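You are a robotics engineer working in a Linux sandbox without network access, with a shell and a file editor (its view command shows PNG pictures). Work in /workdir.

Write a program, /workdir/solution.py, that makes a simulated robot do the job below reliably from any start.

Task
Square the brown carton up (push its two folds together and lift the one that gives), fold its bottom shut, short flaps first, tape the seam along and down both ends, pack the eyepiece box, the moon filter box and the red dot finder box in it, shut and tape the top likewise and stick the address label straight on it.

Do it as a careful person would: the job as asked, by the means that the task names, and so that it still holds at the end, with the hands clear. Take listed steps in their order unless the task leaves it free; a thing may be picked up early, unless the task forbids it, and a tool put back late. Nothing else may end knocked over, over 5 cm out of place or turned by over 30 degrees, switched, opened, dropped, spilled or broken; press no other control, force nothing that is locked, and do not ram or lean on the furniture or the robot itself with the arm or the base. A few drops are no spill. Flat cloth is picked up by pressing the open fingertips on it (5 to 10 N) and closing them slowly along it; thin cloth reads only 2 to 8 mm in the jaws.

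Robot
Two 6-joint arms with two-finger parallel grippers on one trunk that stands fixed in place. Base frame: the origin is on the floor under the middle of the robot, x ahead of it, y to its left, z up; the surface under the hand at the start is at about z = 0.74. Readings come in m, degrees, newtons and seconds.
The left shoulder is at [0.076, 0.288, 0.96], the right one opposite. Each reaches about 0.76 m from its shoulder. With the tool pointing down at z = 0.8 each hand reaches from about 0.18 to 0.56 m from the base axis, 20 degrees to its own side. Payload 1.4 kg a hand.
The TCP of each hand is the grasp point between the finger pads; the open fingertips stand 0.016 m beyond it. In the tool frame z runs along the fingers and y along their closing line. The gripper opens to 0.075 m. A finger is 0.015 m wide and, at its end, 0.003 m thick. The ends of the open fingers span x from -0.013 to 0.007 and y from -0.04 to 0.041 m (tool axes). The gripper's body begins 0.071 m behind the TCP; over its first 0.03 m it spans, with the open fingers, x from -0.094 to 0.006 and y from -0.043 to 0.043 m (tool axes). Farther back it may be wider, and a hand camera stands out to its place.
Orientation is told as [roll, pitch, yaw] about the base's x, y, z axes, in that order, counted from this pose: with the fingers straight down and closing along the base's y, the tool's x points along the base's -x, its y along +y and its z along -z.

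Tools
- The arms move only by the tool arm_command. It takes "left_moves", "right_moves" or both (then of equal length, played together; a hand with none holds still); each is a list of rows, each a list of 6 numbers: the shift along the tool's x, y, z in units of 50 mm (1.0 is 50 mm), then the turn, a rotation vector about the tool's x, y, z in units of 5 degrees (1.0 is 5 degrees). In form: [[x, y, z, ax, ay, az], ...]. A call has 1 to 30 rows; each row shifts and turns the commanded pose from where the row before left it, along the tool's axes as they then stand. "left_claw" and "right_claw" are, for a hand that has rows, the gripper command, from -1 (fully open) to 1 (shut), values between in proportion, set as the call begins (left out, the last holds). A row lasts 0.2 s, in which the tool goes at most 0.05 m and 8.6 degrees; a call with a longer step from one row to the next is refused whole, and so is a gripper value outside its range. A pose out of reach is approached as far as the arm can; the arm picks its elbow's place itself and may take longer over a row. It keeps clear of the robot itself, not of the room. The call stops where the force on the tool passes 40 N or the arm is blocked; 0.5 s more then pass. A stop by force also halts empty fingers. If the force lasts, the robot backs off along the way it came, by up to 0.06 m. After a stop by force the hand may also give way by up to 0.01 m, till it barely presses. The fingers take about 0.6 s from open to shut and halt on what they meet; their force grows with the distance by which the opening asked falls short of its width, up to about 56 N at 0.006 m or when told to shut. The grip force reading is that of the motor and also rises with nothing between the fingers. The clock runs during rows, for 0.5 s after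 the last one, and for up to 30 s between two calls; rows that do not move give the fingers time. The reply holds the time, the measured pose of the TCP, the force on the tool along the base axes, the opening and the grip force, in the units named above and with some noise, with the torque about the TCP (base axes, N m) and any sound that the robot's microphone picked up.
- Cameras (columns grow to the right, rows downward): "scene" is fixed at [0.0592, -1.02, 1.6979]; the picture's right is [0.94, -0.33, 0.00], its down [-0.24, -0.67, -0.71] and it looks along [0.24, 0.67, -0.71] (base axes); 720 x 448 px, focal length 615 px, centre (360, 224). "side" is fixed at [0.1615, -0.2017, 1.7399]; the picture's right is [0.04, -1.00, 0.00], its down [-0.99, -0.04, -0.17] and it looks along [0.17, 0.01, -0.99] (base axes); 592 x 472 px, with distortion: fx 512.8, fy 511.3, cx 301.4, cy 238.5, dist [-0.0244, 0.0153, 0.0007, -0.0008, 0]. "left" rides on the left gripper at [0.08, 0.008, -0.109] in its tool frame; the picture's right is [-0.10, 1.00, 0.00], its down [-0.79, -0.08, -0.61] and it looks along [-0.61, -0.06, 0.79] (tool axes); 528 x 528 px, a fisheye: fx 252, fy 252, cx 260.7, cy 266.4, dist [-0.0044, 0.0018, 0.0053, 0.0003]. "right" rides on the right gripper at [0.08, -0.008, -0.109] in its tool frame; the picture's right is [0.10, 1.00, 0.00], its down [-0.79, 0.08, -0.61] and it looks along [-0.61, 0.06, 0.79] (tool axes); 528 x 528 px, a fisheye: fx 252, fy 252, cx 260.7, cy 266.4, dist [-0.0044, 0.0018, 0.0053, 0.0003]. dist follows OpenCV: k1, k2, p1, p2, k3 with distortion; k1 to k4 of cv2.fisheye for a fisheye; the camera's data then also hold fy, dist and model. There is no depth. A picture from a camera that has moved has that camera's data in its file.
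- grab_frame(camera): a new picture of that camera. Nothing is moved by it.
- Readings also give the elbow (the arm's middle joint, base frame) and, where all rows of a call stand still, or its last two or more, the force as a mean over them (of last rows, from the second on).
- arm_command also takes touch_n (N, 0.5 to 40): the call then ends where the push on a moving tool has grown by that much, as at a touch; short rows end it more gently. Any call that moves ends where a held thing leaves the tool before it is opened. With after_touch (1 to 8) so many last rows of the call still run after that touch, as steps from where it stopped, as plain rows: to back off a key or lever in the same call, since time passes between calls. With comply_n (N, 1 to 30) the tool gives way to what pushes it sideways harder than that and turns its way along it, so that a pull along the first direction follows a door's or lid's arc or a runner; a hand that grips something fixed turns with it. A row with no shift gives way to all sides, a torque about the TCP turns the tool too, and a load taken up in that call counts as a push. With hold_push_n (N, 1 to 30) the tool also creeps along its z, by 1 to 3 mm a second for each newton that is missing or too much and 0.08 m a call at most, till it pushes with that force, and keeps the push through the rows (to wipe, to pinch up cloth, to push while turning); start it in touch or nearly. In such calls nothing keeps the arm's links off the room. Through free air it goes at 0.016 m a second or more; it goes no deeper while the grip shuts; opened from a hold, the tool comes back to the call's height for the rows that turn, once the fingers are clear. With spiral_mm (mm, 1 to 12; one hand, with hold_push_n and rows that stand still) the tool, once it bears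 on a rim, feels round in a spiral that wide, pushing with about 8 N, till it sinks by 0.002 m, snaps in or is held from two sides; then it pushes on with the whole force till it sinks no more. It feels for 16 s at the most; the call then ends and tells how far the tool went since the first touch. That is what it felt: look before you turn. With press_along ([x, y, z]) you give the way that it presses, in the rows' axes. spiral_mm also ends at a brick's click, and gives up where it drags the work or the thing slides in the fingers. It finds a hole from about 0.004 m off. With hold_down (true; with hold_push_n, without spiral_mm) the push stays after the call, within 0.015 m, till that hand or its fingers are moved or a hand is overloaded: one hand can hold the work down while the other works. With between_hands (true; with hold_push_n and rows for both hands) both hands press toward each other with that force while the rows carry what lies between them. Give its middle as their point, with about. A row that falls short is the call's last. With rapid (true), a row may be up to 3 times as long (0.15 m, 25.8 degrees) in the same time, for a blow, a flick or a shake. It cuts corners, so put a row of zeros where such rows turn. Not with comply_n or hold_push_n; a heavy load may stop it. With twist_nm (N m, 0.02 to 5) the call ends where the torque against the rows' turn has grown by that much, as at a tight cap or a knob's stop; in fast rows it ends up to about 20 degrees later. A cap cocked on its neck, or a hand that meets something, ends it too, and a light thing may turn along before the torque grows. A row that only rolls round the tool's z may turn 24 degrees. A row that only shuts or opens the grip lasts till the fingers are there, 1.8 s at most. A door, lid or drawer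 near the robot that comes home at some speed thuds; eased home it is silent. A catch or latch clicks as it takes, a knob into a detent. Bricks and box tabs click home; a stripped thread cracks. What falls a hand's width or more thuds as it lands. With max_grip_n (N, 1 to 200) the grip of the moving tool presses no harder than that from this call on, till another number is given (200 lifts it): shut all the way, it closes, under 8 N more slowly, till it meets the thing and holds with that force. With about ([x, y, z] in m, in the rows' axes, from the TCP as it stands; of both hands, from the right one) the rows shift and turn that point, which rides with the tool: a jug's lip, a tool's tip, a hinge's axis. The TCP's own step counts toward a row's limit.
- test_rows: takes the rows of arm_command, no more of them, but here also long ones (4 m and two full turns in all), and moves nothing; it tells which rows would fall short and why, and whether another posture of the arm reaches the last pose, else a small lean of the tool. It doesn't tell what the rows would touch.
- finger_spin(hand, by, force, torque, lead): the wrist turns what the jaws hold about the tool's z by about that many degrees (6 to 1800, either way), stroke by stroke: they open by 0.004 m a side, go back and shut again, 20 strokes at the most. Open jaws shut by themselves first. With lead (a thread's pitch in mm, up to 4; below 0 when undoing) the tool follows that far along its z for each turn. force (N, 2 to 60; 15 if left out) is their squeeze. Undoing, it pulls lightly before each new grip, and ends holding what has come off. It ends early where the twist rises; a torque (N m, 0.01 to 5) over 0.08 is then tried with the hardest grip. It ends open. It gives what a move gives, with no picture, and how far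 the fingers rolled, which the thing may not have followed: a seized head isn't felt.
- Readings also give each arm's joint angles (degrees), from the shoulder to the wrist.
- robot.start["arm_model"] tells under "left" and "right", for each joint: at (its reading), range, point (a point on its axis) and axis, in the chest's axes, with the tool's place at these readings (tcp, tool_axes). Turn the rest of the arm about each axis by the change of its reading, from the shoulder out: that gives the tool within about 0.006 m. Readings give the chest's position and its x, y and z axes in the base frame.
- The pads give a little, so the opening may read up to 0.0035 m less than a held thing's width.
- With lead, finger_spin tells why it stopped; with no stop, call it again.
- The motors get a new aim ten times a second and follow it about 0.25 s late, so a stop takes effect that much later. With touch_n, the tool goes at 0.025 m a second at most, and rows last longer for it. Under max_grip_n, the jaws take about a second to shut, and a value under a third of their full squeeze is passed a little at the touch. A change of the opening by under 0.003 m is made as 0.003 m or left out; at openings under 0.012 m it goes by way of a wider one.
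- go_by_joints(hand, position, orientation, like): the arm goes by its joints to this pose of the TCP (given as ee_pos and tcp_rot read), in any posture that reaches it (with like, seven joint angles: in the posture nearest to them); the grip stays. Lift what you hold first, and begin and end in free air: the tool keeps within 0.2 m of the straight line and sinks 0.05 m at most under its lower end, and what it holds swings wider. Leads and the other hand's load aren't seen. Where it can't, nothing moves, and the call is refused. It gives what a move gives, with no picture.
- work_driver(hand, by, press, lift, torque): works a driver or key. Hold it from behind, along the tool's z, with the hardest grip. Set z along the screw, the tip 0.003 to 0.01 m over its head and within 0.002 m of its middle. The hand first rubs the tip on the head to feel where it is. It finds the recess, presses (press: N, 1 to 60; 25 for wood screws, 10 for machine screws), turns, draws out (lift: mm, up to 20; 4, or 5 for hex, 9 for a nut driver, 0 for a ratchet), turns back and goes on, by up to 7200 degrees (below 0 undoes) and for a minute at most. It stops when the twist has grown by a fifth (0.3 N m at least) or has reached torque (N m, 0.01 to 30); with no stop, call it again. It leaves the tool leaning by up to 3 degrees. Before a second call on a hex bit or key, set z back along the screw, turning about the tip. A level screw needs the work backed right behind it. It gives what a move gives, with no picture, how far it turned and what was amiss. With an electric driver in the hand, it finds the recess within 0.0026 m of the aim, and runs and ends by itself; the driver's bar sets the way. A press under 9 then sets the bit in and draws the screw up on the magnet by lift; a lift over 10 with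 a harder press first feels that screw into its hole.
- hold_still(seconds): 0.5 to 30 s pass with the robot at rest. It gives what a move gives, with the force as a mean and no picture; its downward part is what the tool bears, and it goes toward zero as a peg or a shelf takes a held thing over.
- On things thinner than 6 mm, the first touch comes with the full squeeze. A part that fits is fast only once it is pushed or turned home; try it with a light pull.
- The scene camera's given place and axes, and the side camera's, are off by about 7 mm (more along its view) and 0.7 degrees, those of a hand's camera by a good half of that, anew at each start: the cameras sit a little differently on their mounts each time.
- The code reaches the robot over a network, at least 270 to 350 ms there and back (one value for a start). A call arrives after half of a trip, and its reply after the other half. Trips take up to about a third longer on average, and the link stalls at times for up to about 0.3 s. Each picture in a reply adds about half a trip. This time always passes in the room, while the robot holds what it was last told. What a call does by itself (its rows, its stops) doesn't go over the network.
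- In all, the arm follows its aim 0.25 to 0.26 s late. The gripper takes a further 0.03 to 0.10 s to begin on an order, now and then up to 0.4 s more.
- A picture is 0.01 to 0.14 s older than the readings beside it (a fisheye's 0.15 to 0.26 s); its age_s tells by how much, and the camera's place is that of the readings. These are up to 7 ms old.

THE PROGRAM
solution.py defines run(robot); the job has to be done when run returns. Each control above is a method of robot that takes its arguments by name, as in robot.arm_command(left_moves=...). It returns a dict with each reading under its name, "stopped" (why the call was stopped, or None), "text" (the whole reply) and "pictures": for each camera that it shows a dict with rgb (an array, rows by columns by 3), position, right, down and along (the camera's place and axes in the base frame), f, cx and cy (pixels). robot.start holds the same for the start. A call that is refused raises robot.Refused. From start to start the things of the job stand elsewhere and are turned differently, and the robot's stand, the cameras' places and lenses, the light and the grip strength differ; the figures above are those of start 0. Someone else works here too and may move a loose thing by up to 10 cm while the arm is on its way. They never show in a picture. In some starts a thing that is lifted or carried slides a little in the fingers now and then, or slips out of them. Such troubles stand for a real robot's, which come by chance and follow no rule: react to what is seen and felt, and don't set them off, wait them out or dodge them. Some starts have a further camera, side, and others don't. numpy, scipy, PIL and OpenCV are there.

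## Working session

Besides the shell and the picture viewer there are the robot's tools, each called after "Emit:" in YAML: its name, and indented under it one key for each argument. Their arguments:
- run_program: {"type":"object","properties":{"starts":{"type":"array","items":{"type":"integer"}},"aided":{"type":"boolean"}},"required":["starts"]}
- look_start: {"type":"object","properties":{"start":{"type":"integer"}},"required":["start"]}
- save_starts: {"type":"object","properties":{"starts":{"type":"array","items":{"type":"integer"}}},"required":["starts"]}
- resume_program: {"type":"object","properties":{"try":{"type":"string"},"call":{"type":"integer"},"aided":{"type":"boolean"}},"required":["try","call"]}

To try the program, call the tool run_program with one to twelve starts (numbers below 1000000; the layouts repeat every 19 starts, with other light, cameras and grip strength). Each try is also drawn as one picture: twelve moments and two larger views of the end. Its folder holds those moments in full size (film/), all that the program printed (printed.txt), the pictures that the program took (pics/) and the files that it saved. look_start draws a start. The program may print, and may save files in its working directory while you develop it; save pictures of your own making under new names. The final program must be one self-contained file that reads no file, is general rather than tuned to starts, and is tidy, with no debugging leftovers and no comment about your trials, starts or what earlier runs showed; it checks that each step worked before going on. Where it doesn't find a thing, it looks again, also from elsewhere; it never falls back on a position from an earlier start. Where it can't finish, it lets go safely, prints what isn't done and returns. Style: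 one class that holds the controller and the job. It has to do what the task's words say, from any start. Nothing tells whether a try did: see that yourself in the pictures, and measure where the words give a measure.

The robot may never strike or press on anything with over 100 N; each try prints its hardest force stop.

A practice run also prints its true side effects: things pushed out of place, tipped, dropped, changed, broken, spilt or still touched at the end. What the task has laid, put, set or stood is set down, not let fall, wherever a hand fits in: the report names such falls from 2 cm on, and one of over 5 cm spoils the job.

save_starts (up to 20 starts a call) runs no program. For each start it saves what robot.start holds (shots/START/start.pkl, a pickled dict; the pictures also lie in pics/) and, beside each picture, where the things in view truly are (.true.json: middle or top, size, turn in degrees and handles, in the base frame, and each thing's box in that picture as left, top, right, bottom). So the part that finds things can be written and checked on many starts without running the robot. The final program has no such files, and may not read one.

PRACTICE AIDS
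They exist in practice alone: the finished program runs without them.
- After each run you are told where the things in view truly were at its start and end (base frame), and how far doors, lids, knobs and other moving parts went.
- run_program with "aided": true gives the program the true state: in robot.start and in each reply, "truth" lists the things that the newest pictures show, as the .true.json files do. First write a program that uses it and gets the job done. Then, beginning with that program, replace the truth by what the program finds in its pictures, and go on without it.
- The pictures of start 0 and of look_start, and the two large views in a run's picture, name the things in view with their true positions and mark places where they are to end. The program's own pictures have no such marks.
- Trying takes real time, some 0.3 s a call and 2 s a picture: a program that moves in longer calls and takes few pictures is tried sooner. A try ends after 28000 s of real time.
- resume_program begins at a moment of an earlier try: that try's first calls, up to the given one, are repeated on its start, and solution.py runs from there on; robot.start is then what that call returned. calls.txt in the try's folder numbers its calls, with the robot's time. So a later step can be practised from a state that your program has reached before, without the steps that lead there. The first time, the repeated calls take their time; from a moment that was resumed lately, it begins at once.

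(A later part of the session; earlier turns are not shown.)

Emit:
run_program:
  starts: [127,128,135,136,141,144,145,146,147,148,149,150]
  aided: true

```text
start 127: the program ran to its end; ended at 1268 s after 666 calls; force stops 0; side effects: parcel label is still touched; picture: runs/079_start127/film.png
truly, at the start (base frame, m): brown carton middle [0.44, -0.17, 0.742], turned -90.0 degrees; eyepiece box middle [0.452, 0.251, 0.771], turned -148.0 degrees; brown carton inside top [0.395, -0.17, 0.818], turned -90.0 degrees; moon filter box middle [0.393, 0.213, 0.761], turned -148.0 degrees; red dot finder box middle [0.334, 0.175, 0.769], turned -148.0 degrees; address label middle [0.564, 0.11, 0.815], turned -90.0 degrees; brown carton left bottom flap middle [0.355, -0.14, 0.748], turned to 0.0 degrees (shut 90.0, open 0.0); brown carton front bottom flap middle [0.351, -0.17, 0.742], turned to 0.0 degrees (shut 90.0, open 0.0); brown carton left wall middle [0.44, -0.14, 0.748], turned to 2.0 degrees (shut 90.0, open 0.0); brown carton back bottom flap middle [0.351, -0.32, 0.751], turned to 0.0 degrees (shut 90.0, open 0.0); brown carton back wall middle [0.44, -0.32, 0.751], turned to 178.0 degrees (shut 90.0, open 0.0); brown carton left top flap middle [0.525, -0.14, 0.748], turned to 0.0 degrees (shut 90.0, open 0.0); brown carton front top flap middle [0.529, -0.17, 0.742], turned to 0.0 degrees (shut 90.0, open 0.0); brown carton right bottom flap middle [0.355, -0.35, 0.744], turned to -0.0 degrees (shut 90.0, open 0.0); brown carton right wall middle [0.44, -0.35, 0.744], turned to 2.0 degrees (shut 90.0, open 0.0); goods board middle [0.393, 0.213, 0.744], turned -148.0 degrees
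truly, at the end (base frame, m): brown carton middle [0.441, -0.042, 0.792], turned -55.0 degrees; eyepiece box middle [0.392, -0.069, 0.765], turned 128.0 degrees; brown carton inside top [0.378, -0.086, 0.748], turned -55.0 degrees; moon filter box middle [0.444, -0.106, 0.76], turned 125.0 degrees; red dot finder box middle [0.388, -0.079, 0.807], turned 124.0 degrees; address label middle [0.527, 0.212, 0.96], turned -86.0 degrees; brown carton front top flap middle [0.41, -0.064, 0.843], turned to 90.3 degrees (shut 90.0, open 0.0); brown carton left top flap middle [0.341, -0.032, 0.837], turned to 93.7 degrees (shut 90.0, open 0.0); label feeder middle [0.59, 0.11, 0.777], turned -90.0 degrees; brown carton back top flap middle [0.35, -0.114, 0.843], turned to 90.1 degrees (shut 90.0, open 0.0); brown carton right top flap middle [0.419, -0.146, 0.839], turned to 90.0 degrees (shut 90.0, open 0.0); brown carton left wall middle [0.318, -0.002, 0.792], turned to 87.4 degrees (shut 90.0, open 0.0); brown carton front bottom flap middle [0.409, -0.064, 0.742], turned to 90.0 degrees (shut 90.0, open 0.0); goods board middle [0.393, 0.213, 0.744], turned -148.0 degrees; brown carton left bottom flap middle [0.341, -0.032, 0.745], turned to 89.7 degrees (shut 90.0, open 0.0); brown carton right wall middle [0.442, -0.176, 0.792], turned to 87.4 degrees (shut 90.0, open 0.0)
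truly, parts that move: brown carton left bottom flap turns from 90 (shut) to 0 (open) degrees: 0 at the start, 0 to 150.3 on the way, 89.7 at the end; brown carton front bottom flap turns from 90 (shut) to 0 (open) degrees: 0 at the start, -1.9 to 90.3 on the way, 90 at the end; brown carton left wall turns from 90 (shut) to 0 (open) degrees: 2 at the start, 2 to 135 on the way, 87.4 at the end; brown carton back bottom flap turns from 90 (shut) to 0 (open) degrees: 0 at the start, -10 to 90.3 on the way, 90 at the end; brown carton back wall turns from 90 (shut) to 0 (open) degrees: 178 at the start, 45 to 178 on the way, 92.6 at the end; brown carton left top flap turns from 90 (shut) to 0 (open) degrees: 0 at the start, 0 to 154.9 on the way, 93.7 at the end; brown carton front top flap turns from 90 (shut) to 0 (open) degrees: 0 at the start, -3 to 90.3 on the way, 90.3 at the end; brown carton right bottom flap turns from 90 (shut) to 0 (open) degrees: -0 at the start, -0.1 to 148.7 on the way, 89.7 at the end
Trying to pack the red dot finder box: the red dot finder box slipped out of the fingers.
   at 345
Trying to stick the label on: the label stayed on its feeder.
   at 563
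Trying to stick the label on: the feeder was lost from sight.
   at 580
Trying to stick the label on: the feeder was lost from sight.
   at 597
Trying to stick the label on: the feeder was lost from sight.
   at 614
Trying to stick the label on: the feeder was lost from sight.
   at 631
Trying to stick the label on: the feeder was lost from sight.
   at 648
Trying to stick the label on: there is no place where the hands can get at the work.
   at 665
UNFINISHED 15 stick the label on
stage 14 calls 666 cpu 214 wall 1608

start 128: the program ran to its end; ended at 1340 s after 704 calls; force stops 5, the hardest at 52 N; side effects: none; picture: runs/079_start128/film.png
truly, at the start (base frame, m): brown carton middle [0.34, -0.12, 0.742], turned -90.0 degrees; eyepiece box middle [0.376, 0.163, 0.771], turned 178.0 degrees; brown carton inside top [0.295, -0.12, 0.818], turned -90.0 degrees; moon filter box middle [0.306, 0.165, 0.761], turned 178.0 degrees; red dot finder box middle [0.236, 0.167, 0.769], turned 178.0 degrees; address label middle [0.464, 0.16, 0.815], turned -90.0 degrees; brown carton left wall middle [0.34, -0.09, 0.748], turned to 2.0 degrees (shut 90.0, open 0.0); goods board middle [0.306, 0.165, 0.744], turned 178.0 degrees; brown carton left bottom flap middle [0.255, -0.09, 0.748], turned to 0.0 degrees (shut 90.0, open 0.0); brown carton front bottom flap middle [0.251, -0.12, 0.742], turned to 0.0 degrees (shut 90.0, open 0.0); brown carton left top flap middle [0.425, -0.09, 0.748], turned to 0.0 degrees (shut 90.0, open 0.0); brown carton front top flap middle [0.429, -0.12, 0.742], turned to 0.0 degrees (shut 90.0, open 0.0); brown carton back wall middle [0.34, -0.27, 0.751], turned to 178.0 degrees (shut 90.0, open 0.0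); brown carton back bottom flap middle [0.251, -0.27, 0.751], turned to 0.0 degrees (shut 90.0, open 0.0); label feeder middle [0.49, 0.16, 0.777], turned -90.0 degrees; brown carton right wall middle [0.34, -0.3, 0.744], turned to 2.0 degrees (shut 90.0, open 0.0)
truly, at the end (base frame, m): brown carton middle [0.416, -0.05, 0.792], turned -48.0 degrees; eyepiece box middle [0.372, -0.081, 0.765], turned 134.0 degrees; brown carton inside top [0.359, -0.102, 0.748], turned -48.0 degrees; moon filter box middle [0.422, -0.114, 0.76], turned 130.0 degrees; red dot finder box middle [0.366, -0.092, 0.807], turned 131.0 degrees; address label middle [0.37, -0.091, 0.845], turned -139.0 degrees; red tape gun middle [0.359, -0.443, 0.769], turned 1.0 degrees; goods board middle [0.306, 0.165, 0.744], turned 178.0 degrees; brown carton right top flap middle [0.407, -0.155, 0.839], turned to 90.4 degrees (shut 90.0, open 0.0); label feeder middle [0.49, 0.16, 0.777], turned -90.0 degrees; brown carton back top flap middle [0.335, -0.132, 0.843], turned to 90.1 degrees (shut 90.0, open 0.0); brown carton right wall middle [0.433, -0.183, 0.792], turned to 87.8 degrees (shut 90.0, open 0.0); brown carton back wall middle [0.306, -0.157, 0.792], turned to 92.2 degrees (shut 90.0, open 0.0); brown carton left top flap middle [0.316, -0.052, 0.837], turned to 93.8 degrees (shut 90.0, open 0.0); brown carton left wall middle [0.289, -0.025, 0.792], turned to 87.8 degrees (shut 90.0, open 0.0); brown carton front top flap middle [0.388, -0.076, 0.843], turned to 90.4 degrees (shut 90.0, open 0.0)
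truly, parts that move: brown carton left wall turns from 90 (shut) to 0 (open) degrees: 2 at the start, 2 to 135 on the way, 87.8 at the end; brown carton left bottom flap turns from 90 (shut) to 0 (open) degrees: 0 at the start, 0 to 150.5 on the way, 89.7 at the end; brown carton front bottom flap turns from 90 (shut) to 0 (open) degrees: 0 at the start, -1.8 to 90.3 on the way, 90 at the end; brown carton left top flap turns from 90 (shut) to 0 (open) degrees: 0 at the start, 0 to 155.2 on the way, 93.8 at the end; brown carton front top flap turns from 90 (shut) to 0 (open) degrees: 0 at the start, -2.5 to 90.4 on the way, 90.4 at the end; brown carton back wall turns from 90 (shut) to 0 (open) degrees: 178 at the start, 45 to 178 on the way, 92.2 at the end; brown carton back bottom flap turns from 90 (shut) to 0 (open) degrees: 0 at the start, -11.7 to 90.3 on the way, 90 at the end; brown carton right wall turns from 90 (shut) to 0 (open) degrees: 2 at the start, 2 to 135 on the way, 87.8 at the end
Trying to pack the eyepiece box: a hand did not get to its place.
   at 318
Trying to pack the eyepiece box: a hand did not get to its place.
   at 337
Trying to pack the eyepiece box: a hand did not get to its place.
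   at 354
  label sc0.78 skew -0.8 at 4,-14,53 true skew -1.0 z845,846
stage 17 calls 704 cpu 290 wall 1859

start 135: the program ran to its end; ended at 1244 s after 678 calls; force stops 0; side effects: parcel label is still touched; moon filter box was let fall 2 cm into its place; picture: runs/079_start135/film.png
truly, at the start (base frame, m): brown carton middle [0.363, -0.044, 0.742], turned -88.0 degrees; eyepiece box middle [0.427, 0.162, 0.771], turned 168.0 degrees; brown carton inside top [0.318, -0.045, 0.818], turned -88.0 degrees; moon filter box middle [0.358, 0.176, 0.761], turned 168.0 degrees; red dot finder box middle [0.29, 0.19, 0.769], turned 168.0 degrees; address label middle [0.543, 0.246, 0.815], turned -101.0 degrees; brown carton left bottom flap middle [0.277, -0.016, 0.748], turned to 0.0 degrees (shut 90.0, open 0.0); brown carton front bottom flap middle [0.274, -0.047, 0.742], turned to 0.0 degrees (shut 90.0, open 0.0); brown carton back bottom flap middle [0.278, -0.196, 0.751], turned to 0.0 degrees (shut 90.0, open 0.0); brown carton left wall middle [0.362, -0.014, 0.748], turned to 2.0 degrees (shut 90.0, open 0.0); goods board middle [0.358, 0.176, 0.744], turned 168.0 degrees; brown carton back wall middle [0.367, -0.194, 0.751], turned to 178.0 degrees (shut 90.0, open 0.0); brown carton right bottom flap middle [0.283, -0.226, 0.744], turned to -0.0 degrees (shut 90.0, open 0.0); brown carton right wall middle [0.368, -0.224, 0.744], turned to 2.0 degrees (shut 90.0, open 0.0); brown carton left top flap middle [0.447, -0.011, 0.748], turned to 0.0 degrees (shut 90.0, open 0.0); brown carton front top flap middle [0.452, -0.041, 0.742], turned to 0.0 degrees (shut 90.0, open 0.0)
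truly, at the end (base frame, m): brown carton middle [0.475, -0.093, 0.792], turned -49.0 degrees; eyepiece box middle [0.435, -0.123, 0.765], turned 130.0 degrees; brown carton inside top [0.417, -0.143, 0.748], turned -49.0 degrees; moon filter box middle [0.492, -0.155, 0.76], turned 131.0 degrees; red dot finder box middle [0.433, -0.133, 0.807], turned 130.0 degrees; address label middle [0.541, 0.34, 0.956], turned -87.0 degrees; goods board middle [0.358, 0.176, 0.744], turned 168.0 degrees; label feeder middle [0.568, 0.241, 0.777], turned -101.0 degrees; brown carton left top flap middle [0.375, -0.092, 0.837], turned to 93.1 degrees (shut 90.0, open 0.0); brown carton left wall middle [0.349, -0.064, 0.792], turned to 87.9 degrees (shut 90.0, open 0.0); brown carton front top flap middle [0.446, -0.117, 0.843], turned to 90.2 degrees (shut 90.0, open 0.0); brown carton left bottom flap middle [0.375, -0.092, 0.745], turned to 89.7 degrees (shut 90.0, open 0.0); brown carton back top flap middle [0.391, -0.172, 0.843], turned to 90.1 degrees (shut 90.0, open 0.0); brown carton front bottom flap middle [0.446, -0.117, 0.742], turned to 90.0 degrees (shut 90.0, open 0.0); brown carton right top flap middle [0.462, -0.198, 0.839], turned to 89.9 degrees (shut 90.0, open 0.0); carton leaflet middle [0.69, -0.124, 0.873], turned -86.0 degrees
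truly, parts that move: brown carton left bottom flap turns from 90 (shut) to 0 (open) degrees: 0 at the start, 0 to 152.4 on the way, 89.7 at the end; brown carton front bottom flap turns from 90 (shut) to 0 (open) degrees: 0 at the start, -15.2 to 90.4 on the way, 90 at the end; brown carton back bottom flap turns from 90 (shut) to 0 (open) degrees: 0 at the start, -13.9 to 90.3 on the way, 90 at the end; brown carton left wall turns from 90 (shut) to 0 (open) degrees: 2 at the start, 2 to 135 on the way, 87.9 at the end; brown carton back wall turns from 90 (shut) to 0 (open) degrees: 178 at the start, 45 to 178 on the way, 92.1 at the end; brown carton right bottom flap turns from 90 (shut) to 0 (open) degrees: -0 at the start, -0 to 142.9 on the way, 89.7 at the end; brown carton right wall turns from 90 (shut) to 0 (open) degrees: 2 at the start, 2 to 135 on the way, 87.9 at the end; brown carton left top flap turns from 90 (shut) to 0 (open) degrees: 0 at the start, 0 to 154.5 on the way, 93.1 at the end
Trying to stick the label on: the label stayed on its feeder.
   at 575
Trying to stick the label on: the feeder was lost from sight.
   at 592
Trying to stick the label on: the feeder was lost from sight.
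   at 609
Trying to stick the label on: the feeder was lost from sight.
   at 626
Trying to stick the label on: the feeder was lost from sight.
   at 643
Trying to stick the label on: the feeder was lost from sight.
   at 660
Trying to stick the label on: the feeder was lost from sight.
   at 677
UNFINISHED 15 stick the label on
stage 14 calls 678 cpu 194 wall 1565

start 136: the program ran to its end; ended at 409 s after 208 calls; force stops 0; side effects: none; picture: runs/079_start136/film.png
truly, at the start (base frame, m): brown carton middle [0.39, -0.07, 0.742], turned -90.0 degrees; eyepiece box middle [0.329, 0.115, 0.771], turned 93.0 degrees; brown carton inside top [0.345, -0.07, 0.818], turned -90.0 degrees; moon filter box middle [0.325, 0.185, 0.761], turned 93.0 degrees; red dot finder box middle [0.321, 0.255, 0.769], turned 93.0 degrees; address label middle [0.514, 0.21, 0.815], turned -90.0 degrees; goods board middle [0.325, 0.185, 0.744], turned 93.0 degrees; brown carton front bottom flap middle [0.301, -0.07, 0.742], turned to 0.0 degrees (shut 90.0, open 0.0); brown carton left bottom flap middle [0.305, -0.04, 0.748], turned to 0.0 degrees (shut 90.0, open 0.0); brown carton back bottom flap middle [0.301, -0.22, 0.751], turned to 0.0 degrees (shut 90.0, open 0.0); brown carton left wall middle [0.39, -0.04, 0.748], turned to 2.0 degrees (shut 90.0, open 0.0); brown carton back wall middle [0.39, -0.22, 0.751], turned to 178.0 degrees (shut 90.0, open 0.0); brown carton right bottom flap middle [0.305, -0.25, 0.744], turned to -0.0 degrees (shut 90.0, open 0.0); brown carton right wall middle [0.39, -0.25, 0.744], turned to 2.0 degrees (shut 90.0, open 0.0); label feeder middle [0.54, 0.21, 0.777], turned -90.0 degrees; brown carton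 left top flap middle [0.475, -0.04, 0.748], turned to 0.0 degrees (shut 90.0, open 0.0)
truly, at the end (base frame, m): brown carton middle [0.342, -0.245, 0.866], turned 15.0 degrees; eyepiece box middle [0.329, 0.115, 0.771], turned 93.0 degrees; brown carton inside top [0.322, -0.171, 0.911], turned 15.0 degrees; moon filter box middle [0.325, 0.185, 0.761], turned 93.0 degrees; red dot finder box middle [0.321, 0.255, 0.769], turned 93.0 degrees; address label middle [0.514, 0.21, 0.815], turned -90.0 degrees; brown carton left bottom flap middle [0.268, -0.2, 0.948], turned to 24.8 degrees (shut 90.0, open 0.0); brown carton back bottom flap middle [0.368, -0.09, 0.955], turned to -6.8 degrees (shut 90.0, open 0.0); brown carton front bottom flap middle [0.344, -0.252, 0.955], turned to -9.5 degrees (shut 90.0, open 0.0); brown carton left wall middle [0.253, -0.197, 0.866], turned to 64.1 degrees (shut 90.0, open 0.0); brown carton back wall middle [0.369, -0.094, 0.866], turned to 115.9 degrees (shut 90.0, open 0.0); brown carton right bottom flap middle [0.458, -0.143, 0.951], turned to 1.1 degrees (shut 90.0, open 0.0); brown carton right wall middle [0.459, -0.143, 0.866], turned to 64.1 degrees (shut 90.0, open 0.0); brown carton left top flap middle [0.253, -0.197, 0.782], turned to 0.0 degrees (shut 90.0, open 0.0); brown carton back top flap middle [0.369, -0.095, 0.778], turned to 0.3 degrees (shut 90.0, open 0.0); brown carton front top flap middle [0.342, -0.245, 0.778], turned to 0.5 degrees (shut 90.0, open 0.0)
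truly, parts that move: brown carton front bottom flap turns from 90 (shut) to 0 (open) degrees: 0 at the start, -18.2 to 1.1 on the way, -9.5 at the end; brown carton left bottom flap turns from 90 (shut) to 0 (open) degrees: 0 at the start, 0 to 64.9 on the way, 24.8 at the end; brown carton back bottom flap turns from 90 (shut) to 0 (open) degrees: 0 at the start, -9.2 to 1.4 on the way, -6.8 at the end; brown carton left wall turns from 90 (shut) to 0 (open) degrees: 2 at the start, 2 to 135 on the way, 64.1 at the end; brown carton back wall turns from 90 (shut) to 0 (open) degrees: 178 at the start, 45 to 178 on the way, 115.9 at the end; brown carton right bottom flap turns from 90 (shut) to 0 (open) degrees: -0 at the start, -0 to 6.7 on the way, 1.1 at the end; brown carton right wall turns from 90 (shut) to 0 (open) degrees: 2 at the start, 2 to 135 on the way, 64.1 at the end; brown carton left top flap turns from 90 (shut) to 0 (open) degrees: 0 at the start, 0 to 0 on the way, 0 at the end
Trying to fold the short bottom flaps: a flap is not folded far enough.
   at 154
Trying to fold the short bottom flaps: no free way was found for the hands.
   at 177
Trying to fold the short bottom flaps: there is no place where the hands can get at the work.
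   at 186
Trying to fold the short bottom flaps: there is no place where the hands can get at the work.
   at 192
Trying to fold the short bottom flaps: there is no place where the hands can get at the work.
   at 197
Trying to fold the short bottom flaps: there is no place where the hands can get at the work.
   at 202
Trying to fold the short bottom flaps: there is no place where the hands can get at the work.
   at 207
UNFINISHED 3 fold the short bottom flaps
stage 2 calls 208 cpu 112 wall 586

start 141: the program ran to its end; ended at 561 s after 285 calls; force stops 0; side effects: none; picture: runs/079_start141/film.png
truly, at the start (base frame, m): brown carton middle [0.44, -0.17, 0.742], turned -90.0 degrees; eyepiece box middle [0.428, 0.209, 0.771], turned 180.0 degrees; brown carton inside top [0.395, -0.17, 0.818], turned -90.0 degrees; moon filter box middle [0.358, 0.209, 0.761], turned 180.0 degrees; red dot finder box middle [0.288, 0.209, 0.769], turned -180.0 degrees; address label middle [0.564, 0.11, 0.815], turned -90.0 degrees; goods board middle [0.358, 0.209, 0.744], turned 180.0 degrees; brown carton left bottom flap middle [0.355, -0.14, 0.748], turned to 0.0 degrees (shut 90.0, open 0.0); brown carton front bottom flap middle [0.351, -0.17, 0.742], turned to 0.0 degrees (shut 90.0, open 0.0); label feeder middle [0.59, 0.11, 0.777], turned -90.0 degrees; brown carton left wall middle [0.44, -0.14, 0.748], turned to 2.0 degrees (shut 90.0, open 0.0); brown carton back bottom flap middle [0.351, -0.32, 0.751], turned to 0.0 degrees (shut 90.0, open 0.0); brown carton right bottom flap middle [0.355, -0.35, 0.744], turned to -0.0 degrees (shut 90.0, open 0.0); brown carton left top flap middle [0.525, -0.14, 0.748], turned to 0.0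 degrees (shut 90.0, open 0.0); brown carton back wall middle [0.44, -0.32, 0.751], turned to 178.0 degrees (shut 90.0, open 0.0); brown carton front top flap middle [0.529, -0.17, 0.742], turned to 0.0 degrees (shut 90.0, open 0.0)
truly, at the end (base frame, m): brown carton middle [0.334, -0.14, 0.866], turned -54.0 degrees; eyepiece box middle [0.428, 0.209, 0.771], turned 180.0 degrees; brown carton inside top [0.395, -0.094, 0.911], turned -54.0 degrees; moon filter box middle [0.358, 0.209, 0.761], turned 180.0 degrees; red dot finder box middle [0.288, 0.209, 0.769], turned -180.0 degrees; address label middle [0.564, 0.11, 0.815], turned -90.0 degrees; brown carton right wall middle [0.461, -0.183, 0.866], turned to 87.4 degrees (shut 90.0, open 0.0); red tape gun middle [0.57, -0.372, 0.769], turned 129.0 degrees; brown carton right bottom flap middle [0.44, -0.151, 0.908], turned to 97.8 degrees (shut 90.0, open 0.0); brown carton right top flap middle [0.461, -0.183, 0.782], turned to 0.0 degrees (shut 90.0, open 0.0); brown carton front bottom flap middle [0.357, -0.123, 0.942], turned to 48.5 degrees (shut 90.0, open 0.0); brown carton back bottom flap middle [0.437, -0.071, 0.941], turned to 50.9 degrees (shut 90.0, open 0.0); carton leaflet middle [0.74, -0.19, 0.873], turned -90.0 degrees; brown carton back wall middle [0.461, -0.054, 0.866], turned to 92.6 degrees (shut 90.0, open 0.0); brown carton left bottom flap middle [0.355, -0.042, 0.913], turned to 90.2 degrees (shut 90.0, open 0.0); brown carton left wall middle [0.334, -0.011, 0.866], turned to 87.4 degrees (shut 90.0, open 0.0)
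truly, parts that move: brown carton left bottom flap turns from 90 (shut) to 0 (open) degrees: 0 at the start, 0 to 149 on the way, 90.2 at the end; brown carton front bottom flap turns from 90 (shut) to 0 (open) degrees: 0 at the start, -6.7 to 87.7 on the way, 48.5 at the end; brown carton left wall turns from 90 (shut) to 0 (open) degrees: 2 at the start, 2 to 135 on the way, 87.4 at the end; brown carton back bottom flap turns from 90 (shut) to 0 (open) degrees: 0 at the start, -5.4 to 90.3 on the way, 50.9 at the end; brown carton right bottom flap turns from 90 (shut) to 0 (open) degrees: -0 at the start, -0 to 161 on the way, 97.8 at the end; brown carton left top flap turns from 90 (shut) to 0 (open) degrees: 0 at the start, 0 to 0 on the way, -0 at the end; brown carton back wall turns from 90 (shut) to 0 (open) degrees: 178 at the start, 45 to 178 on the way, 92.6 at the end; brown carton front top flap turns from 90 (shut) to 0 (open) degrees: 0 at the start, -2.6 to 2.9 on the way, 0.9 at the end
Trying to tape the bottom: the gun has turned in the fingers.
   at 191
Trying to tape the bottom: the gun slipped out of the fingers.
   at 219
UNFIN no look 229 face
Trying to tape the bottom: there is no place where the hands can get at the work.
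   at 233
Trying to tape the bottom: there is no place where the hands can get at the work.
   at 242
Trying to tape the bottom: there is no place where the hands can get at the work.
   at 262
Trying to tape the bottom: there is no place where the hands can get at the work.
   at 271
Trying to tape the bottom: there is no place where the hands can get at the work.
   at 280
UNFINISHED 5 tape the bottom
stage 4 calls 285 cpu 102 wall 712

start 144: the program ran to its end; ended at 1218 s after 615 calls; force stops 0; side effects: none; picture: runs/079_start144/film.png
truly, at the start (base frame, m): eyepiece box middle [0.49, 0.174, 0.771], turned 156.0 degrees; brown carton inside top [0.487, -0.081, 0.818], turned -95.0 degrees; moon filter box middle [0.426, 0.203, 0.761], turned 156.0 degrees; red dot finder box middle [0.362, 0.232, 0.769], turned 156.0 degrees; address label middle [0.611, 0.18, 0.815], turned -111.0 degrees; goods board middle [0.426, 0.203, 0.744], turned 156.0 degrees; brown carton front bottom flap middle [0.443, -0.077, 0.742], turned to 0.0 degrees (shut 90.0, open 0.0); brown carton left bottom flap middle [0.449, -0.047, 0.748], turned to 0.0 degrees (shut 90.0, open 0.0); brown carton back bottom flap middle [0.431, -0.227, 0.751], turned to 0.0 degrees (shut 90.0, open 0.0); brown carton right bottom flap middle [0.432, -0.257, 0.744], turned to -0.0 degrees (shut 90.0, open 0.0); brown carton left wall middle [0.534, -0.054, 0.748], turned to 2.0 degrees (shut 90.0, open 0.0); brown carton back wall middle [0.519, -0.234, 0.751], turned to 178.0 degrees (shut 90.0, open 0.0); brown carton right wall middle [0.517, -0.264, 0.744], turned to 2.0 degrees (shut 90.0, open 0.0); label feeder middle [0.635, 0.171, 0.777], turned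 -111.0 degrees; brown carton left top flap middle [0.618, -0.061, 0.748], turned to 0.0 degrees (shut 90.0, open 0.0); brown carton front top flap middle [0.62, -0.091, 0.742], turned to 0.0 degrees (shut 90.0, open 0.0)
truly, at the end (base frame, m): brown carton middle [0.499, -0.096, 0.792], turned -51.0 degrees; eyepiece box middle [0.424, -0.158, 0.765], turned -62.0 degrees; brown carton inside top [0.439, -0.144, 0.748], turned -51.0 degrees; moon filter box middle [0.437, -0.206, 0.76], turned 125.0 degrees; red dot finder box middle [0.427, -0.147, 0.807], turned 129.0 degrees; address label middle [0.415, -0.164, 0.845], turned -142.0 degrees; brown carton back top flap middle [0.411, -0.171, 0.843], turned to 90.2 degrees (shut 90.0, open 0.0); goods board middle [0.426, 0.203, 0.744], turned 156.0 degrees; brown carton right top flap middle [0.482, -0.2, 0.839], turned to 90.0 degrees (shut 90.0, open 0.0); brown carton back wall middle [0.381, -0.195, 0.792], turned to 91.7 degrees (shut 90.0, open 0.0); brown carton right wall middle [0.507, -0.229, 0.792], turned to 88.4 degrees (shut 90.0, open 0.0); red tape gun middle [0.522, -0.51, 0.769], turned -4.0 degrees; brown carton front top flap middle [0.469, -0.12, 0.843], turned to 90.3 degrees (shut 90.0, open 0.0); brown carton left top flap middle [0.398, -0.091, 0.835], turned to 96.7 degrees (shut 90.0, open 0.0); brown carton back bottom flap middle [0.411, -0.171, 0.742], turned to 90.0 degrees (shut 90.0, open 0.0); brown carton left wall middle [0.373, -0.062, 0.792], turned to 88.3 degrees (shut 90.0, open 0.0)
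truly, parts that move: brown carton front bottom flap turns from 90 (shut) to 0 (open) degrees: 0 at the start, -1.5 to 90.5 on the way, 90 at the end; brown carton left bottom flap turns from 90 (shut) to 0 (open) degrees: 0 at the start, 0 to 155.3 on the way, 90.5 at the end; brown carton back bottom flap turns from 90 (shut) to 0 (open) degrees: 0 at the start, -9.4 to 90.4 on the way, 90 at the end; brown carton right bottom flap turns from 90 (shut) to 0 (open) degrees: -0 at the start, -0 to 147.3 on the way, 89.7 at the end; brown carton left wall turns from 90 (shut) to 0 (open) degrees: 2 at the start, 2 to 135 on the way, 88.3 at the end; brown carton back wall turns from 90 (shut) to 0 (open) degrees: 178 at the start, 45 to 178 on the way, 91.7 at the end; brown carton right wall turns from 90 (shut) to 0 (open) degrees: 2 at the start, 2 to 135 on the way, 88.4 at the end; brown carton left top flap turns from 90 (shut) to 0 (open) degrees: 0 at the start, 0 to 159.8 on the way, 96.7 at the end
Trying to pack the moon filter box: the moon filter box does not show in the carton.
   at 330
  label sc0.90 skew -0.7 at 0,30,53 true skew -1.0 z844,845
stage 17 calls 615 cpu 194 wall 1612

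start 145: the program ran to its end; ended at 1210 s after 631 calls; force stops 0; side effects: none; picture: runs/079_start145/film.png
truly, at the start (base frame, m): brown carton middle [0.366, -0.108, 0.742], turned -74.0 degrees; eyepiece box middle [0.433, 0.284, 0.771], turned -84.0 degrees; brown carton inside top [0.323, -0.12, 0.818], turned -74.0 degrees; moon filter box middle [0.441, 0.215, 0.761], turned -84.0 degrees; red dot finder box middle [0.449, 0.145, 0.769], turned -84.0 degrees; address label middle [0.587, 0.247, 0.815], turned -96.0 degrees; brown carton left bottom flap middle [0.276, -0.101, 0.748], turned to 0.0 degrees (shut 90.0, open 0.0); brown carton left wall middle [0.358, -0.079, 0.748], turned to 2.0 degrees (shut 90.0, open 0.0); brown carton front bottom flap middle [0.28, -0.132, 0.742], turned to 0.0 degrees (shut 90.0, open 0.0); goods board middle [0.441, 0.215, 0.744], turned -84.0 degrees; brown carton left top flap middle [0.44, -0.056, 0.748], turned to 0.0 degrees (shut 90.0, open 0.0); brown carton front top flap middle [0.451, -0.084, 0.742], turned to 0.0 degrees (shut 90.0, open 0.0); brown carton back bottom flap middle [0.32, -0.276, 0.751], turned to 0.0 degrees (shut 90.0, open 0.0); brown carton back wall middle [0.406, -0.252, 0.751], turned to 178.0 degrees (shut 90.0, open 0.0); brown carton right bottom flap middle [0.332, -0.304, 0.744], turned to -0.0 degrees (shut 90.0, open 0.0); brown carton right wall middle [0.414, -0.281, 0.744], turned to 2.0 degrees (shut 90.0, open 0.0)
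truly, at the end (base frame, m): brown carton middle [0.444, -0.043, 0.792], turned -54.0 degrees; eyepiece box middle [0.398, -0.071, 0.765], turned 127.0 degrees; moon filter box middle [0.451, -0.105, 0.76], turned 122.0 degrees; red dot finder box middle [0.394, -0.079, 0.807], turned 126.0 degrees; address label middle [0.4, -0.067, 0.845], turned -143.0 degrees; red tape gun middle [0.458, -0.404, 0.769], turned -2.0 degrees; goods board middle [0.441, 0.215, 0.744], turned -84.0 degrees; brown carton right top flap middle [0.423, -0.144, 0.839], turned to 90.6 degrees (shut 90.0, open 0.0); brown carton back top flap middle [0.352, -0.112, 0.843], turned to 90.1 degrees (shut 90.0, open 0.0); brown carton left top flap middle [0.343, -0.033, 0.838], turned to 91.8 degrees (shut 90.0, open 0.0); brown carton right wall middle [0.445, -0.175, 0.792], turned to 89.4 degrees (shut 90.0, open 0.0); brown carton left wall middle [0.32, -0.002, 0.792], turned to 89.4 degrees (shut 90.0, open 0.0); brown carton back wall middle [0.321, -0.134, 0.792], turned to 90.6 degrees (shut 90.0, open 0.0); brown carton front top flap middle [0.414, -0.065, 0.843], turned to 90.4 degrees (shut 90.0, open 0.0); label feeder middle [0.613, 0.245, 0.777], turned -96.0 degrees; brown carton left bottom flap middle [0.343, -0.033, 0.745], turned to 89.7 degrees (shut 90.0, open 0.0)
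truly, parts that move: brown carton left bottom flap turns from 90 (shut) to 0 (open) degrees: 0 at the start, 0 to 150.1 on the way, 89.7 at the end; brown carton left wall turns from 90 (shut) to 0 (open) degrees: 2 at the start, 2 to 135 on the way, 89.4 at the end; brown carton front bottom flap turns from 90 (shut) to 0 (open) degrees: 0 at the start, -3.9 to 90.4 on the way, 90 at the end; brown carton left top flap turns from 90 (shut) to 0 (open) degrees: 0 at the start, 0 to 152.2 on the way, 91.8 at the end; brown carton front top flap turns from 90 (shut) to 0 (open) degrees: 0 at the start, -2.4 to 90.4 on the way, 90.4 at the end; brown carton back bottom flap turns from 90 (shut) to 0 (open) degrees: 0 at the start, -8.7 to 90.3 on the way, 90 at the end; brown carton back wall turns from 90 (shut) to 0 (open) degrees: 178 at the start, 45 to 178 on the way, 90.6 at the end; brown carton right bottom flap turns from 90 (shut) to 0 (open) degrees: -0 at the start, -0 to 143.4 on the way, 89.7 at the end
  label sc0.91 skew 1.1 at 8,-30,53 true skew 1.0 z844,845
stage 17 calls 631 cpu 160 wall 1547

start 146: the program ran to its end; ended at 1159 s after 603 calls; force stops 0; side effects: none; picture: runs/079_start146/film.png
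truly, at the start (base frame, m): eyepiece box middle [0.452, 0.251, 0.771], turned -148.0 degrees; brown carton inside top [0.395, -0.17, 0.818], turned -90.0 degrees; moon filter box middle [0.393, 0.213, 0.761], turned -148.0 degrees; red dot finder box middle [0.334, 0.176, 0.769], turned -148.0 degrees; address label middle [0.564, 0.11, 0.815], turned -90.0 degrees; brown carton left bottom flap middle [0.355, -0.14, 0.748], turned to 0.0 degrees (shut 90.0, open 0.0); brown carton front bottom flap middle [0.351, -0.17, 0.742], turned to 0.0 degrees (shut 90.0, open 0.0); brown carton left wall middle [0.44, -0.14, 0.748], turned to 2.0 degrees (shut 90.0, open 0.0); goods board middle [0.393, 0.213, 0.744], turned -148.0 degrees; brown carton back bottom flap middle [0.351, -0.32, 0.751], turned to 0.0 degrees (shut 90.0, open 0.0); brown carton right bottom flap middle [0.355, -0.35, 0.744], turned to -0.0 degrees (shut 90.0, open 0.0); brown carton back wall middle [0.44, -0.32, 0.751], turned to 178.0 degrees (shut 90.0, open 0.0); brown carton left top flap middle [0.525, -0.14, 0.748], turned to 0.0 degrees (shut 90.0, open 0.0); brown carton front top flap middle [0.529, -0.17, 0.742], turned to 0.0 degrees (shut 90.0, open 0.0); brown carton right wall middle [0.44, -0.35, 0.744], turned to 2.0 degrees (shut 90.0, open 0.0); brown carton back top flap middle [0.529, -0.32, 0.751], turned to 0.0 degrees (shut 90.0, open 0.0)
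truly, at the end (base frame, m): brown carton middle [0.436, -0.033, 0.792], turned -52.0 degrees; eyepiece box middle [0.386, -0.06, 0.767], turned 129.0 degrees; brown carton inside top [0.376, -0.08, 0.748], turned -52.0 degrees; moon filter box middle [0.44, -0.093, 0.76], turned 129.0 degrees; red dot finder box middle [0.386, -0.07, 0.809], turned 128.0 degrees; address label middle [0.388, -0.058, 0.845], turned -142.0 degrees; goods board middle [0.393, 0.213, 0.744], turned -148.0 degrees; red tape gun middle [0.455, -0.488, 0.769], turned -1.0 degrees; brown carton left top flap middle [0.333, -0.025, 0.837], turned to 93.3 degrees (shut 90.0, open 0.0); brown carton back top flap middle [0.345, -0.103, 0.843], turned to 90.2 degrees (shut 90.0, open 0.0); brown carton left wall middle [0.31, 0.005, 0.792], turned to 90.2 degrees (shut 90.0, open 0.0); brown carton right wall middle [0.441, -0.164, 0.792], turned to 90.2 degrees (shut 90.0, open 0.0); brown carton back wall middle [0.314, -0.126, 0.792], turned to 89.8 degrees (shut 90.0, open 0.0); brown carton front top flap middle [0.406, -0.056, 0.843], turned to 90.5 degrees (shut 90.0, open 0.0); label feeder middle [0.59, 0.11, 0.777], turned -90.0 degrees; brown carton left bottom flap middle [0.333, -0.025, 0.745], turned to 89.7 degrees (shut 90.0, open 0.0)
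truly, parts that move: brown carton left bottom flap turns from 90 (shut) to 0 (open) degrees: 0 at the start, 0 to 146.7 on the way, 89.7 at the end; brown carton front bottom flap turns from 90 (shut) to 0 (open) degrees: 0 at the start, -2.4 to 90.3 on the way, 90 at the end; brown carton left wall turns from 90 (shut) to 0 (open) degrees: 2 at the start, 2 to 135 on the way, 90.2 at the end; brown carton back bottom flap turns from 90 (shut) to 0 (open) degrees: 0 at the start, -10.4 to 90.3 on the way, 90 at the end; brown carton right bottom flap turns from 90 (shut) to 0 (open) degrees: -0 at the start, -0 to 147.2 on the way, 89.7 at the end; brown carton back wall turns from 90 (shut) to 0 (open) degrees: 178 at the start, 45 to 178 on the way, 89.8 at the end; brown carton left top flap turns from 90 (shut) to 0 (open) degrees: 0 at the start, 0 to 154.5 on the way, 93.3 at the end; brown carton front top flap turns from 90 (shut) to 0 (open) degrees: 0 at the start, -3.2 to 90.5 on the way, 90.5 at the end
UNFIN no look 180 face
  label sc0.92 skew 0.2 at 9,-23,53 true skew 0.0 z845,846
stage 17 calls 603 cpu 165 wall 1531

start 147: the program ran to its end; ended at 792 s after 392 calls; force stops 6, the hardest at 45 N; side effects: none; picture: runs/079_start147/film.png
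truly, at the start (base frame, m): brown carton middle [0.34, -0.12, 0.742], turned -90.0 degrees; eyepiece box middle [0.376, 0.163, 0.771], turned 178.0 degrees; brown carton inside top [0.295, -0.12, 0.818], turned -90.0 degrees; moon filter box middle [0.306, 0.165, 0.761], turned 178.0 degrees; red dot finder box middle [0.236, 0.168, 0.769], turned 178.0 degrees; address label middle [0.464, 0.16, 0.815], turned -90.0 degrees; goods board middle [0.306, 0.165, 0.744], turned 178.0 degrees; brown carton left wall middle [0.34, -0.09, 0.748], turned to 2.0 degrees (shut 90.0, open 0.0); brown carton left bottom flap middle [0.255, -0.09, 0.748], turned to 0.0 degrees (shut 90.0, open 0.0); brown carton front bottom flap middle [0.251, -0.12, 0.742], turned to 0.0 degrees (shut 90.0, open 0.0); brown carton left top flap middle [0.425, -0.09, 0.748], turned to 0.0 degrees (shut 90.0, open 0.0); brown carton front top flap middle [0.429, -0.12, 0.742], turned to 0.0 degrees (shut 90.0, open 0.0); label feeder middle [0.49, 0.16, 0.777], turned -90.0 degrees; brown carton back wall middle [0.34, -0.27, 0.751], turned to 178.0 degrees (shut 90.0, open 0.0); brown carton back bottom flap middle [0.251, -0.27, 0.751], turned to 0.0 degrees (shut 90.0, open 0.0); brown carton back top flap middle [0.429, -0.27, 0.751], turned to 0.0 degrees (shut 90.0, open 0.0)
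truly, at the end (base frame, m): brown carton middle [0.428, -0.071, 0.792], turned -65.0 degrees; eyepiece box middle [0.376, 0.163, 0.771], turned 178.0 degrees; brown carton inside top [0.359, -0.104, 0.748], turned -65.0 degrees; moon filter box middle [0.306, 0.165, 0.761], turned 178.0 degrees; red dot finder box middle [0.236, 0.168, 0.769], turned 178.0 degrees; address label middle [0.464, 0.16, 0.815], turned -90.0 degrees; goods board middle [0.306, 0.165, 0.744], turned 178.0 degrees; label feeder middle [0.49, 0.16, 0.777], turned -90.0 degrees; brown carton left top flap middle [0.314, -0.011, 0.877], turned to -0.0 degrees (shut 90.0, open 0.0); brown carton left wall middle [0.314, -0.011, 0.792], turned to 87.4 degrees (shut 90.0, open 0.0); brown carton front top flap middle [0.428, -0.072, 0.881], turned to 1.3 degrees (shut 90.0, open 0.0); brown carton left bottom flap middle [0.332, -0.045, 0.746], turned to 89.9 degrees (shut 90.0, open 0.0); brown carton right top flap middle [0.406, -0.204, 0.877], turned to 0.0 degrees (shut 90.0, open 0.0); brown carton front bottom flap middle [0.394, -0.088, 0.742], turned to 90.2 degrees (shut 90.0, open 0.0); brown carton back top flap middle [0.293, -0.143, 0.881], turned to 0.8 degrees (shut 90.0, open 0.0); red tape gun middle [0.355, -0.529, 0.769], turned 15.0 degrees
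truly, parts that move: brown carton left wall turns from 90 (shut) to 0 (open) degrees: 2 at the start, 2 to 135 on the way, 87.4 at the end; brown carton left bottom flap turns from 90 (shut) to 0 (open) degrees: 0 at the start, 0 to 149.3 on the way, 89.9 at the end; brown carton front bottom flap turns from 90 (shut) to 0 (open) degrees: 0 at the start, -0.2 to 90.3 on the way, 90.2 at the end; brown carton left top flap turns from 90 (shut) to 0 (open) degrees: 0 at the start, 0 to 0 on the way, -0 at the end; brown carton front top flap turns from 90 (shut) to 0 (open) degrees: 0 at the start, -4.3 to 2.3 on the way, 1.3 at the end; brown carton back wall turns from 90 (shut) to 0 (open) degrees: 178 at the start, 45 to 178 on the way, 92.6 at the end; brown carton back bottom flap turns from 90 (shut) to 0 (open) degrees: 0 at the start, -10.1 to 90.3 on the way, 90.2 at the end; brown carton back top flap turns from 90 (shut) to 0 (open) degrees: 0 at the start, -0.6 to 3.4 on the way, 0.8 at the end
Trying to pack the eyepiece box: a hand did not get to its place.
   at 281
Trying to pack the eyepiece box: a hand did not get to its place.
   at 300
Trying to pack the eyepiece box: a hand did not get to its place.
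   at 317
Trying to pack the eyepiece box: a hand did not get to its place.
   at 338
Trying to pack the eyepiece box: a hand did not get to its place.
   at 355
Trying to pack the eyepiece box: a hand did not get to its place.
   at 373
Trying to pack the eyepiece box: a hand did not get to its place.
   at 391
UNFINISHED 8 pack the eyepiece box
stage 7 calls 392 cpu 231 wall 1176

start 148: the program ran to its end; ended at 693 s after 369 calls; force stops 0; side effects: none; picture: runs/079_start148/film.png
truly, at the start (base frame, m): brown carton middle [0.296, -0.172, 0.742], turned -90.0 degrees; eyepiece box middle [0.279, -0.009, 0.771], turned 77.0 degrees; brown carton inside top [0.251, -0.171, 0.818], turned -90.0 degrees; moon filter box middle [0.295, 0.059, 0.761], turned 77.0 degrees; red dot finder box middle [0.31, 0.127, 0.769], turned 77.0 degrees; address label middle [0.464, 0.139, 0.815], turned -77.0 degrees; goods board middle [0.295, 0.059, 0.744], turned 77.0 degrees; brown carton left top flap middle [0.381, -0.142, 0.748], turned to 0.0 degrees (shut 90.0, open 0.0); brown carton front top flap middle [0.385, -0.172, 0.742], turned to 0.0 degrees (shut 90.0, open 0.0); brown carton left wall middle [0.296, -0.141, 0.748], turned to 2.0 degrees (shut 90.0, open 0.0); brown carton back top flap middle [0.384, -0.322, 0.751], turned to 0.0 degrees (shut 90.0, open 0.0); brown carton back wall middle [0.295, -0.321, 0.751], turned to 178.0 degrees (shut 90.0, open 0.0); brown carton left bottom flap middle [0.211, -0.141, 0.748], turned to 0.0 degrees (shut 90.0, open 0.0); brown carton front bottom flap middle [0.207, -0.171, 0.742], turned to 0.0 degrees (shut 90.0, open 0.0); brown carton right top flap middle [0.38, -0.352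, 0.744], turned to -0.0 degrees (shut 90.0, open 0.0); brown carton right wall middle [0.295, -0.352, 0.744], turned to 2.0 degrees (shut 90.0, open 0.0)
truly, at the end (base frame, m): brown carton middle [0.403, -0.191, 0.792], turned -75.0 degrees; eyepiece box middle [0.356, -0.206, 0.766], turned -74.0 degrees; brown carton inside top [0.329, -0.212, 0.748], turned -75.0 degrees; moon filter box middle [0.295, 0.059, 0.761], turned 77.0 degrees; red dot finder box middle [0.31, 0.127, 0.769], turned 77.0 degrees; address label middle [0.464, 0.139, 0.815], turned -77.0 degrees; goods board middle [0.295, 0.059, 0.744], turned 77.0 degrees; brown carton right top flap middle [0.358, -0.318, 0.877], turned to -0.0 degrees (shut 90.0, open 0.0); brown carton left top flap middle [0.301, -0.112, 0.877], turned to -0.0 degrees (shut 90.0, open 0.0); brown carton back top flap middle [0.257, -0.238, 0.881], turned to 1.3 degrees (shut 90.0, open 0.0); brown carton left wall middle [0.301, -0.112, 0.792], turned to 87.5 degrees (shut 90.0, open 0.0); brown carton front top flap middle [0.402, -0.192, 0.881], turned to 1.2 degrees (shut 90.0, open 0.0); brown carton right wall middle [0.358, -0.318, 0.792], turned to 87.5 degrees (shut 90.0, open 0.0); label feeder middle [0.49, 0.145, 0.777], turned -77.0 degrees; brown carton back wall middle [0.256, -0.238, 0.792], turned to 92.5 degrees (shut 90.0, open 0.0); brown carton left bottom flap middle [0.313, -0.148, 0.746], turned to 89.9 degrees (shut 90.0, open 0.0)
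truly, parts that move: brown carton left top flap turns from 90 (shut) to 0 (open) degrees: 0 at the start, 0 to 0 on the way, -0 at the end; brown carton front top flap turns from 90 (shut) to 0 (open) degrees: 0 at the start, -1.4 to 2.8 on the way, 1.2 at the end; brown carton left wall turns from 90 (shut) to 0 (open) degrees: 2 at the start, 2 to 135 on the way, 87.5 at the end; brown carton back top flap turns from 90 (shut) to 0 (open) degrees: 0 at the start, -0.6 to 2.9 on the way, 1.3 at the end; brown carton back wall turns from 90 (shut) to 0 (open) degrees: 178 at the start, 45 to 178 on the way, 92.5 at the end; brown carton left bottom flap turns from 90 (shut) to 0 (open) degrees: 0 at the start, 0 to 153.3 on the way, 89.9 at the end; brown carton front bottom flap turns from 90 (shut) to 0 (open) degrees: 0 at the start, -2.8 to 90.4 on the way, 90.2 at the end; brown carton right top flap turns from 90 (shut) to 0 (open) degrees: -0 at the start, -0 to -0 on the way, -0 at the end
Trying to pack the moon filter box: there is no place where the hands can get at the work.
   at 314
Trying to pack the moon filter box: there is no place where the hands can get at the work.
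   at 323
Trying to pack the moon filter box: there is no place where the hands can get at the work.
   at 332
Trying to pack the moon filter box: there is no place where the hands can get at the work.
   at 341
Trying to pack the moon filter box: there is no place where the hands can get at the work.
   at 350
Trying to pack the moon filter box: there is no place where the hands can get at the work.
   at 359
Trying to pack the moon filter box: there is no place where the hands can get at the work.
   at 368
UNFINISHED 9 pack the moon filter box
stage 8 calls 369 cpu 109 wall 1057

start 149: the program ran to its end; ended at 1020 s after 547 calls; force stops 0; side effects: none; picture: runs/079_start149/film.png
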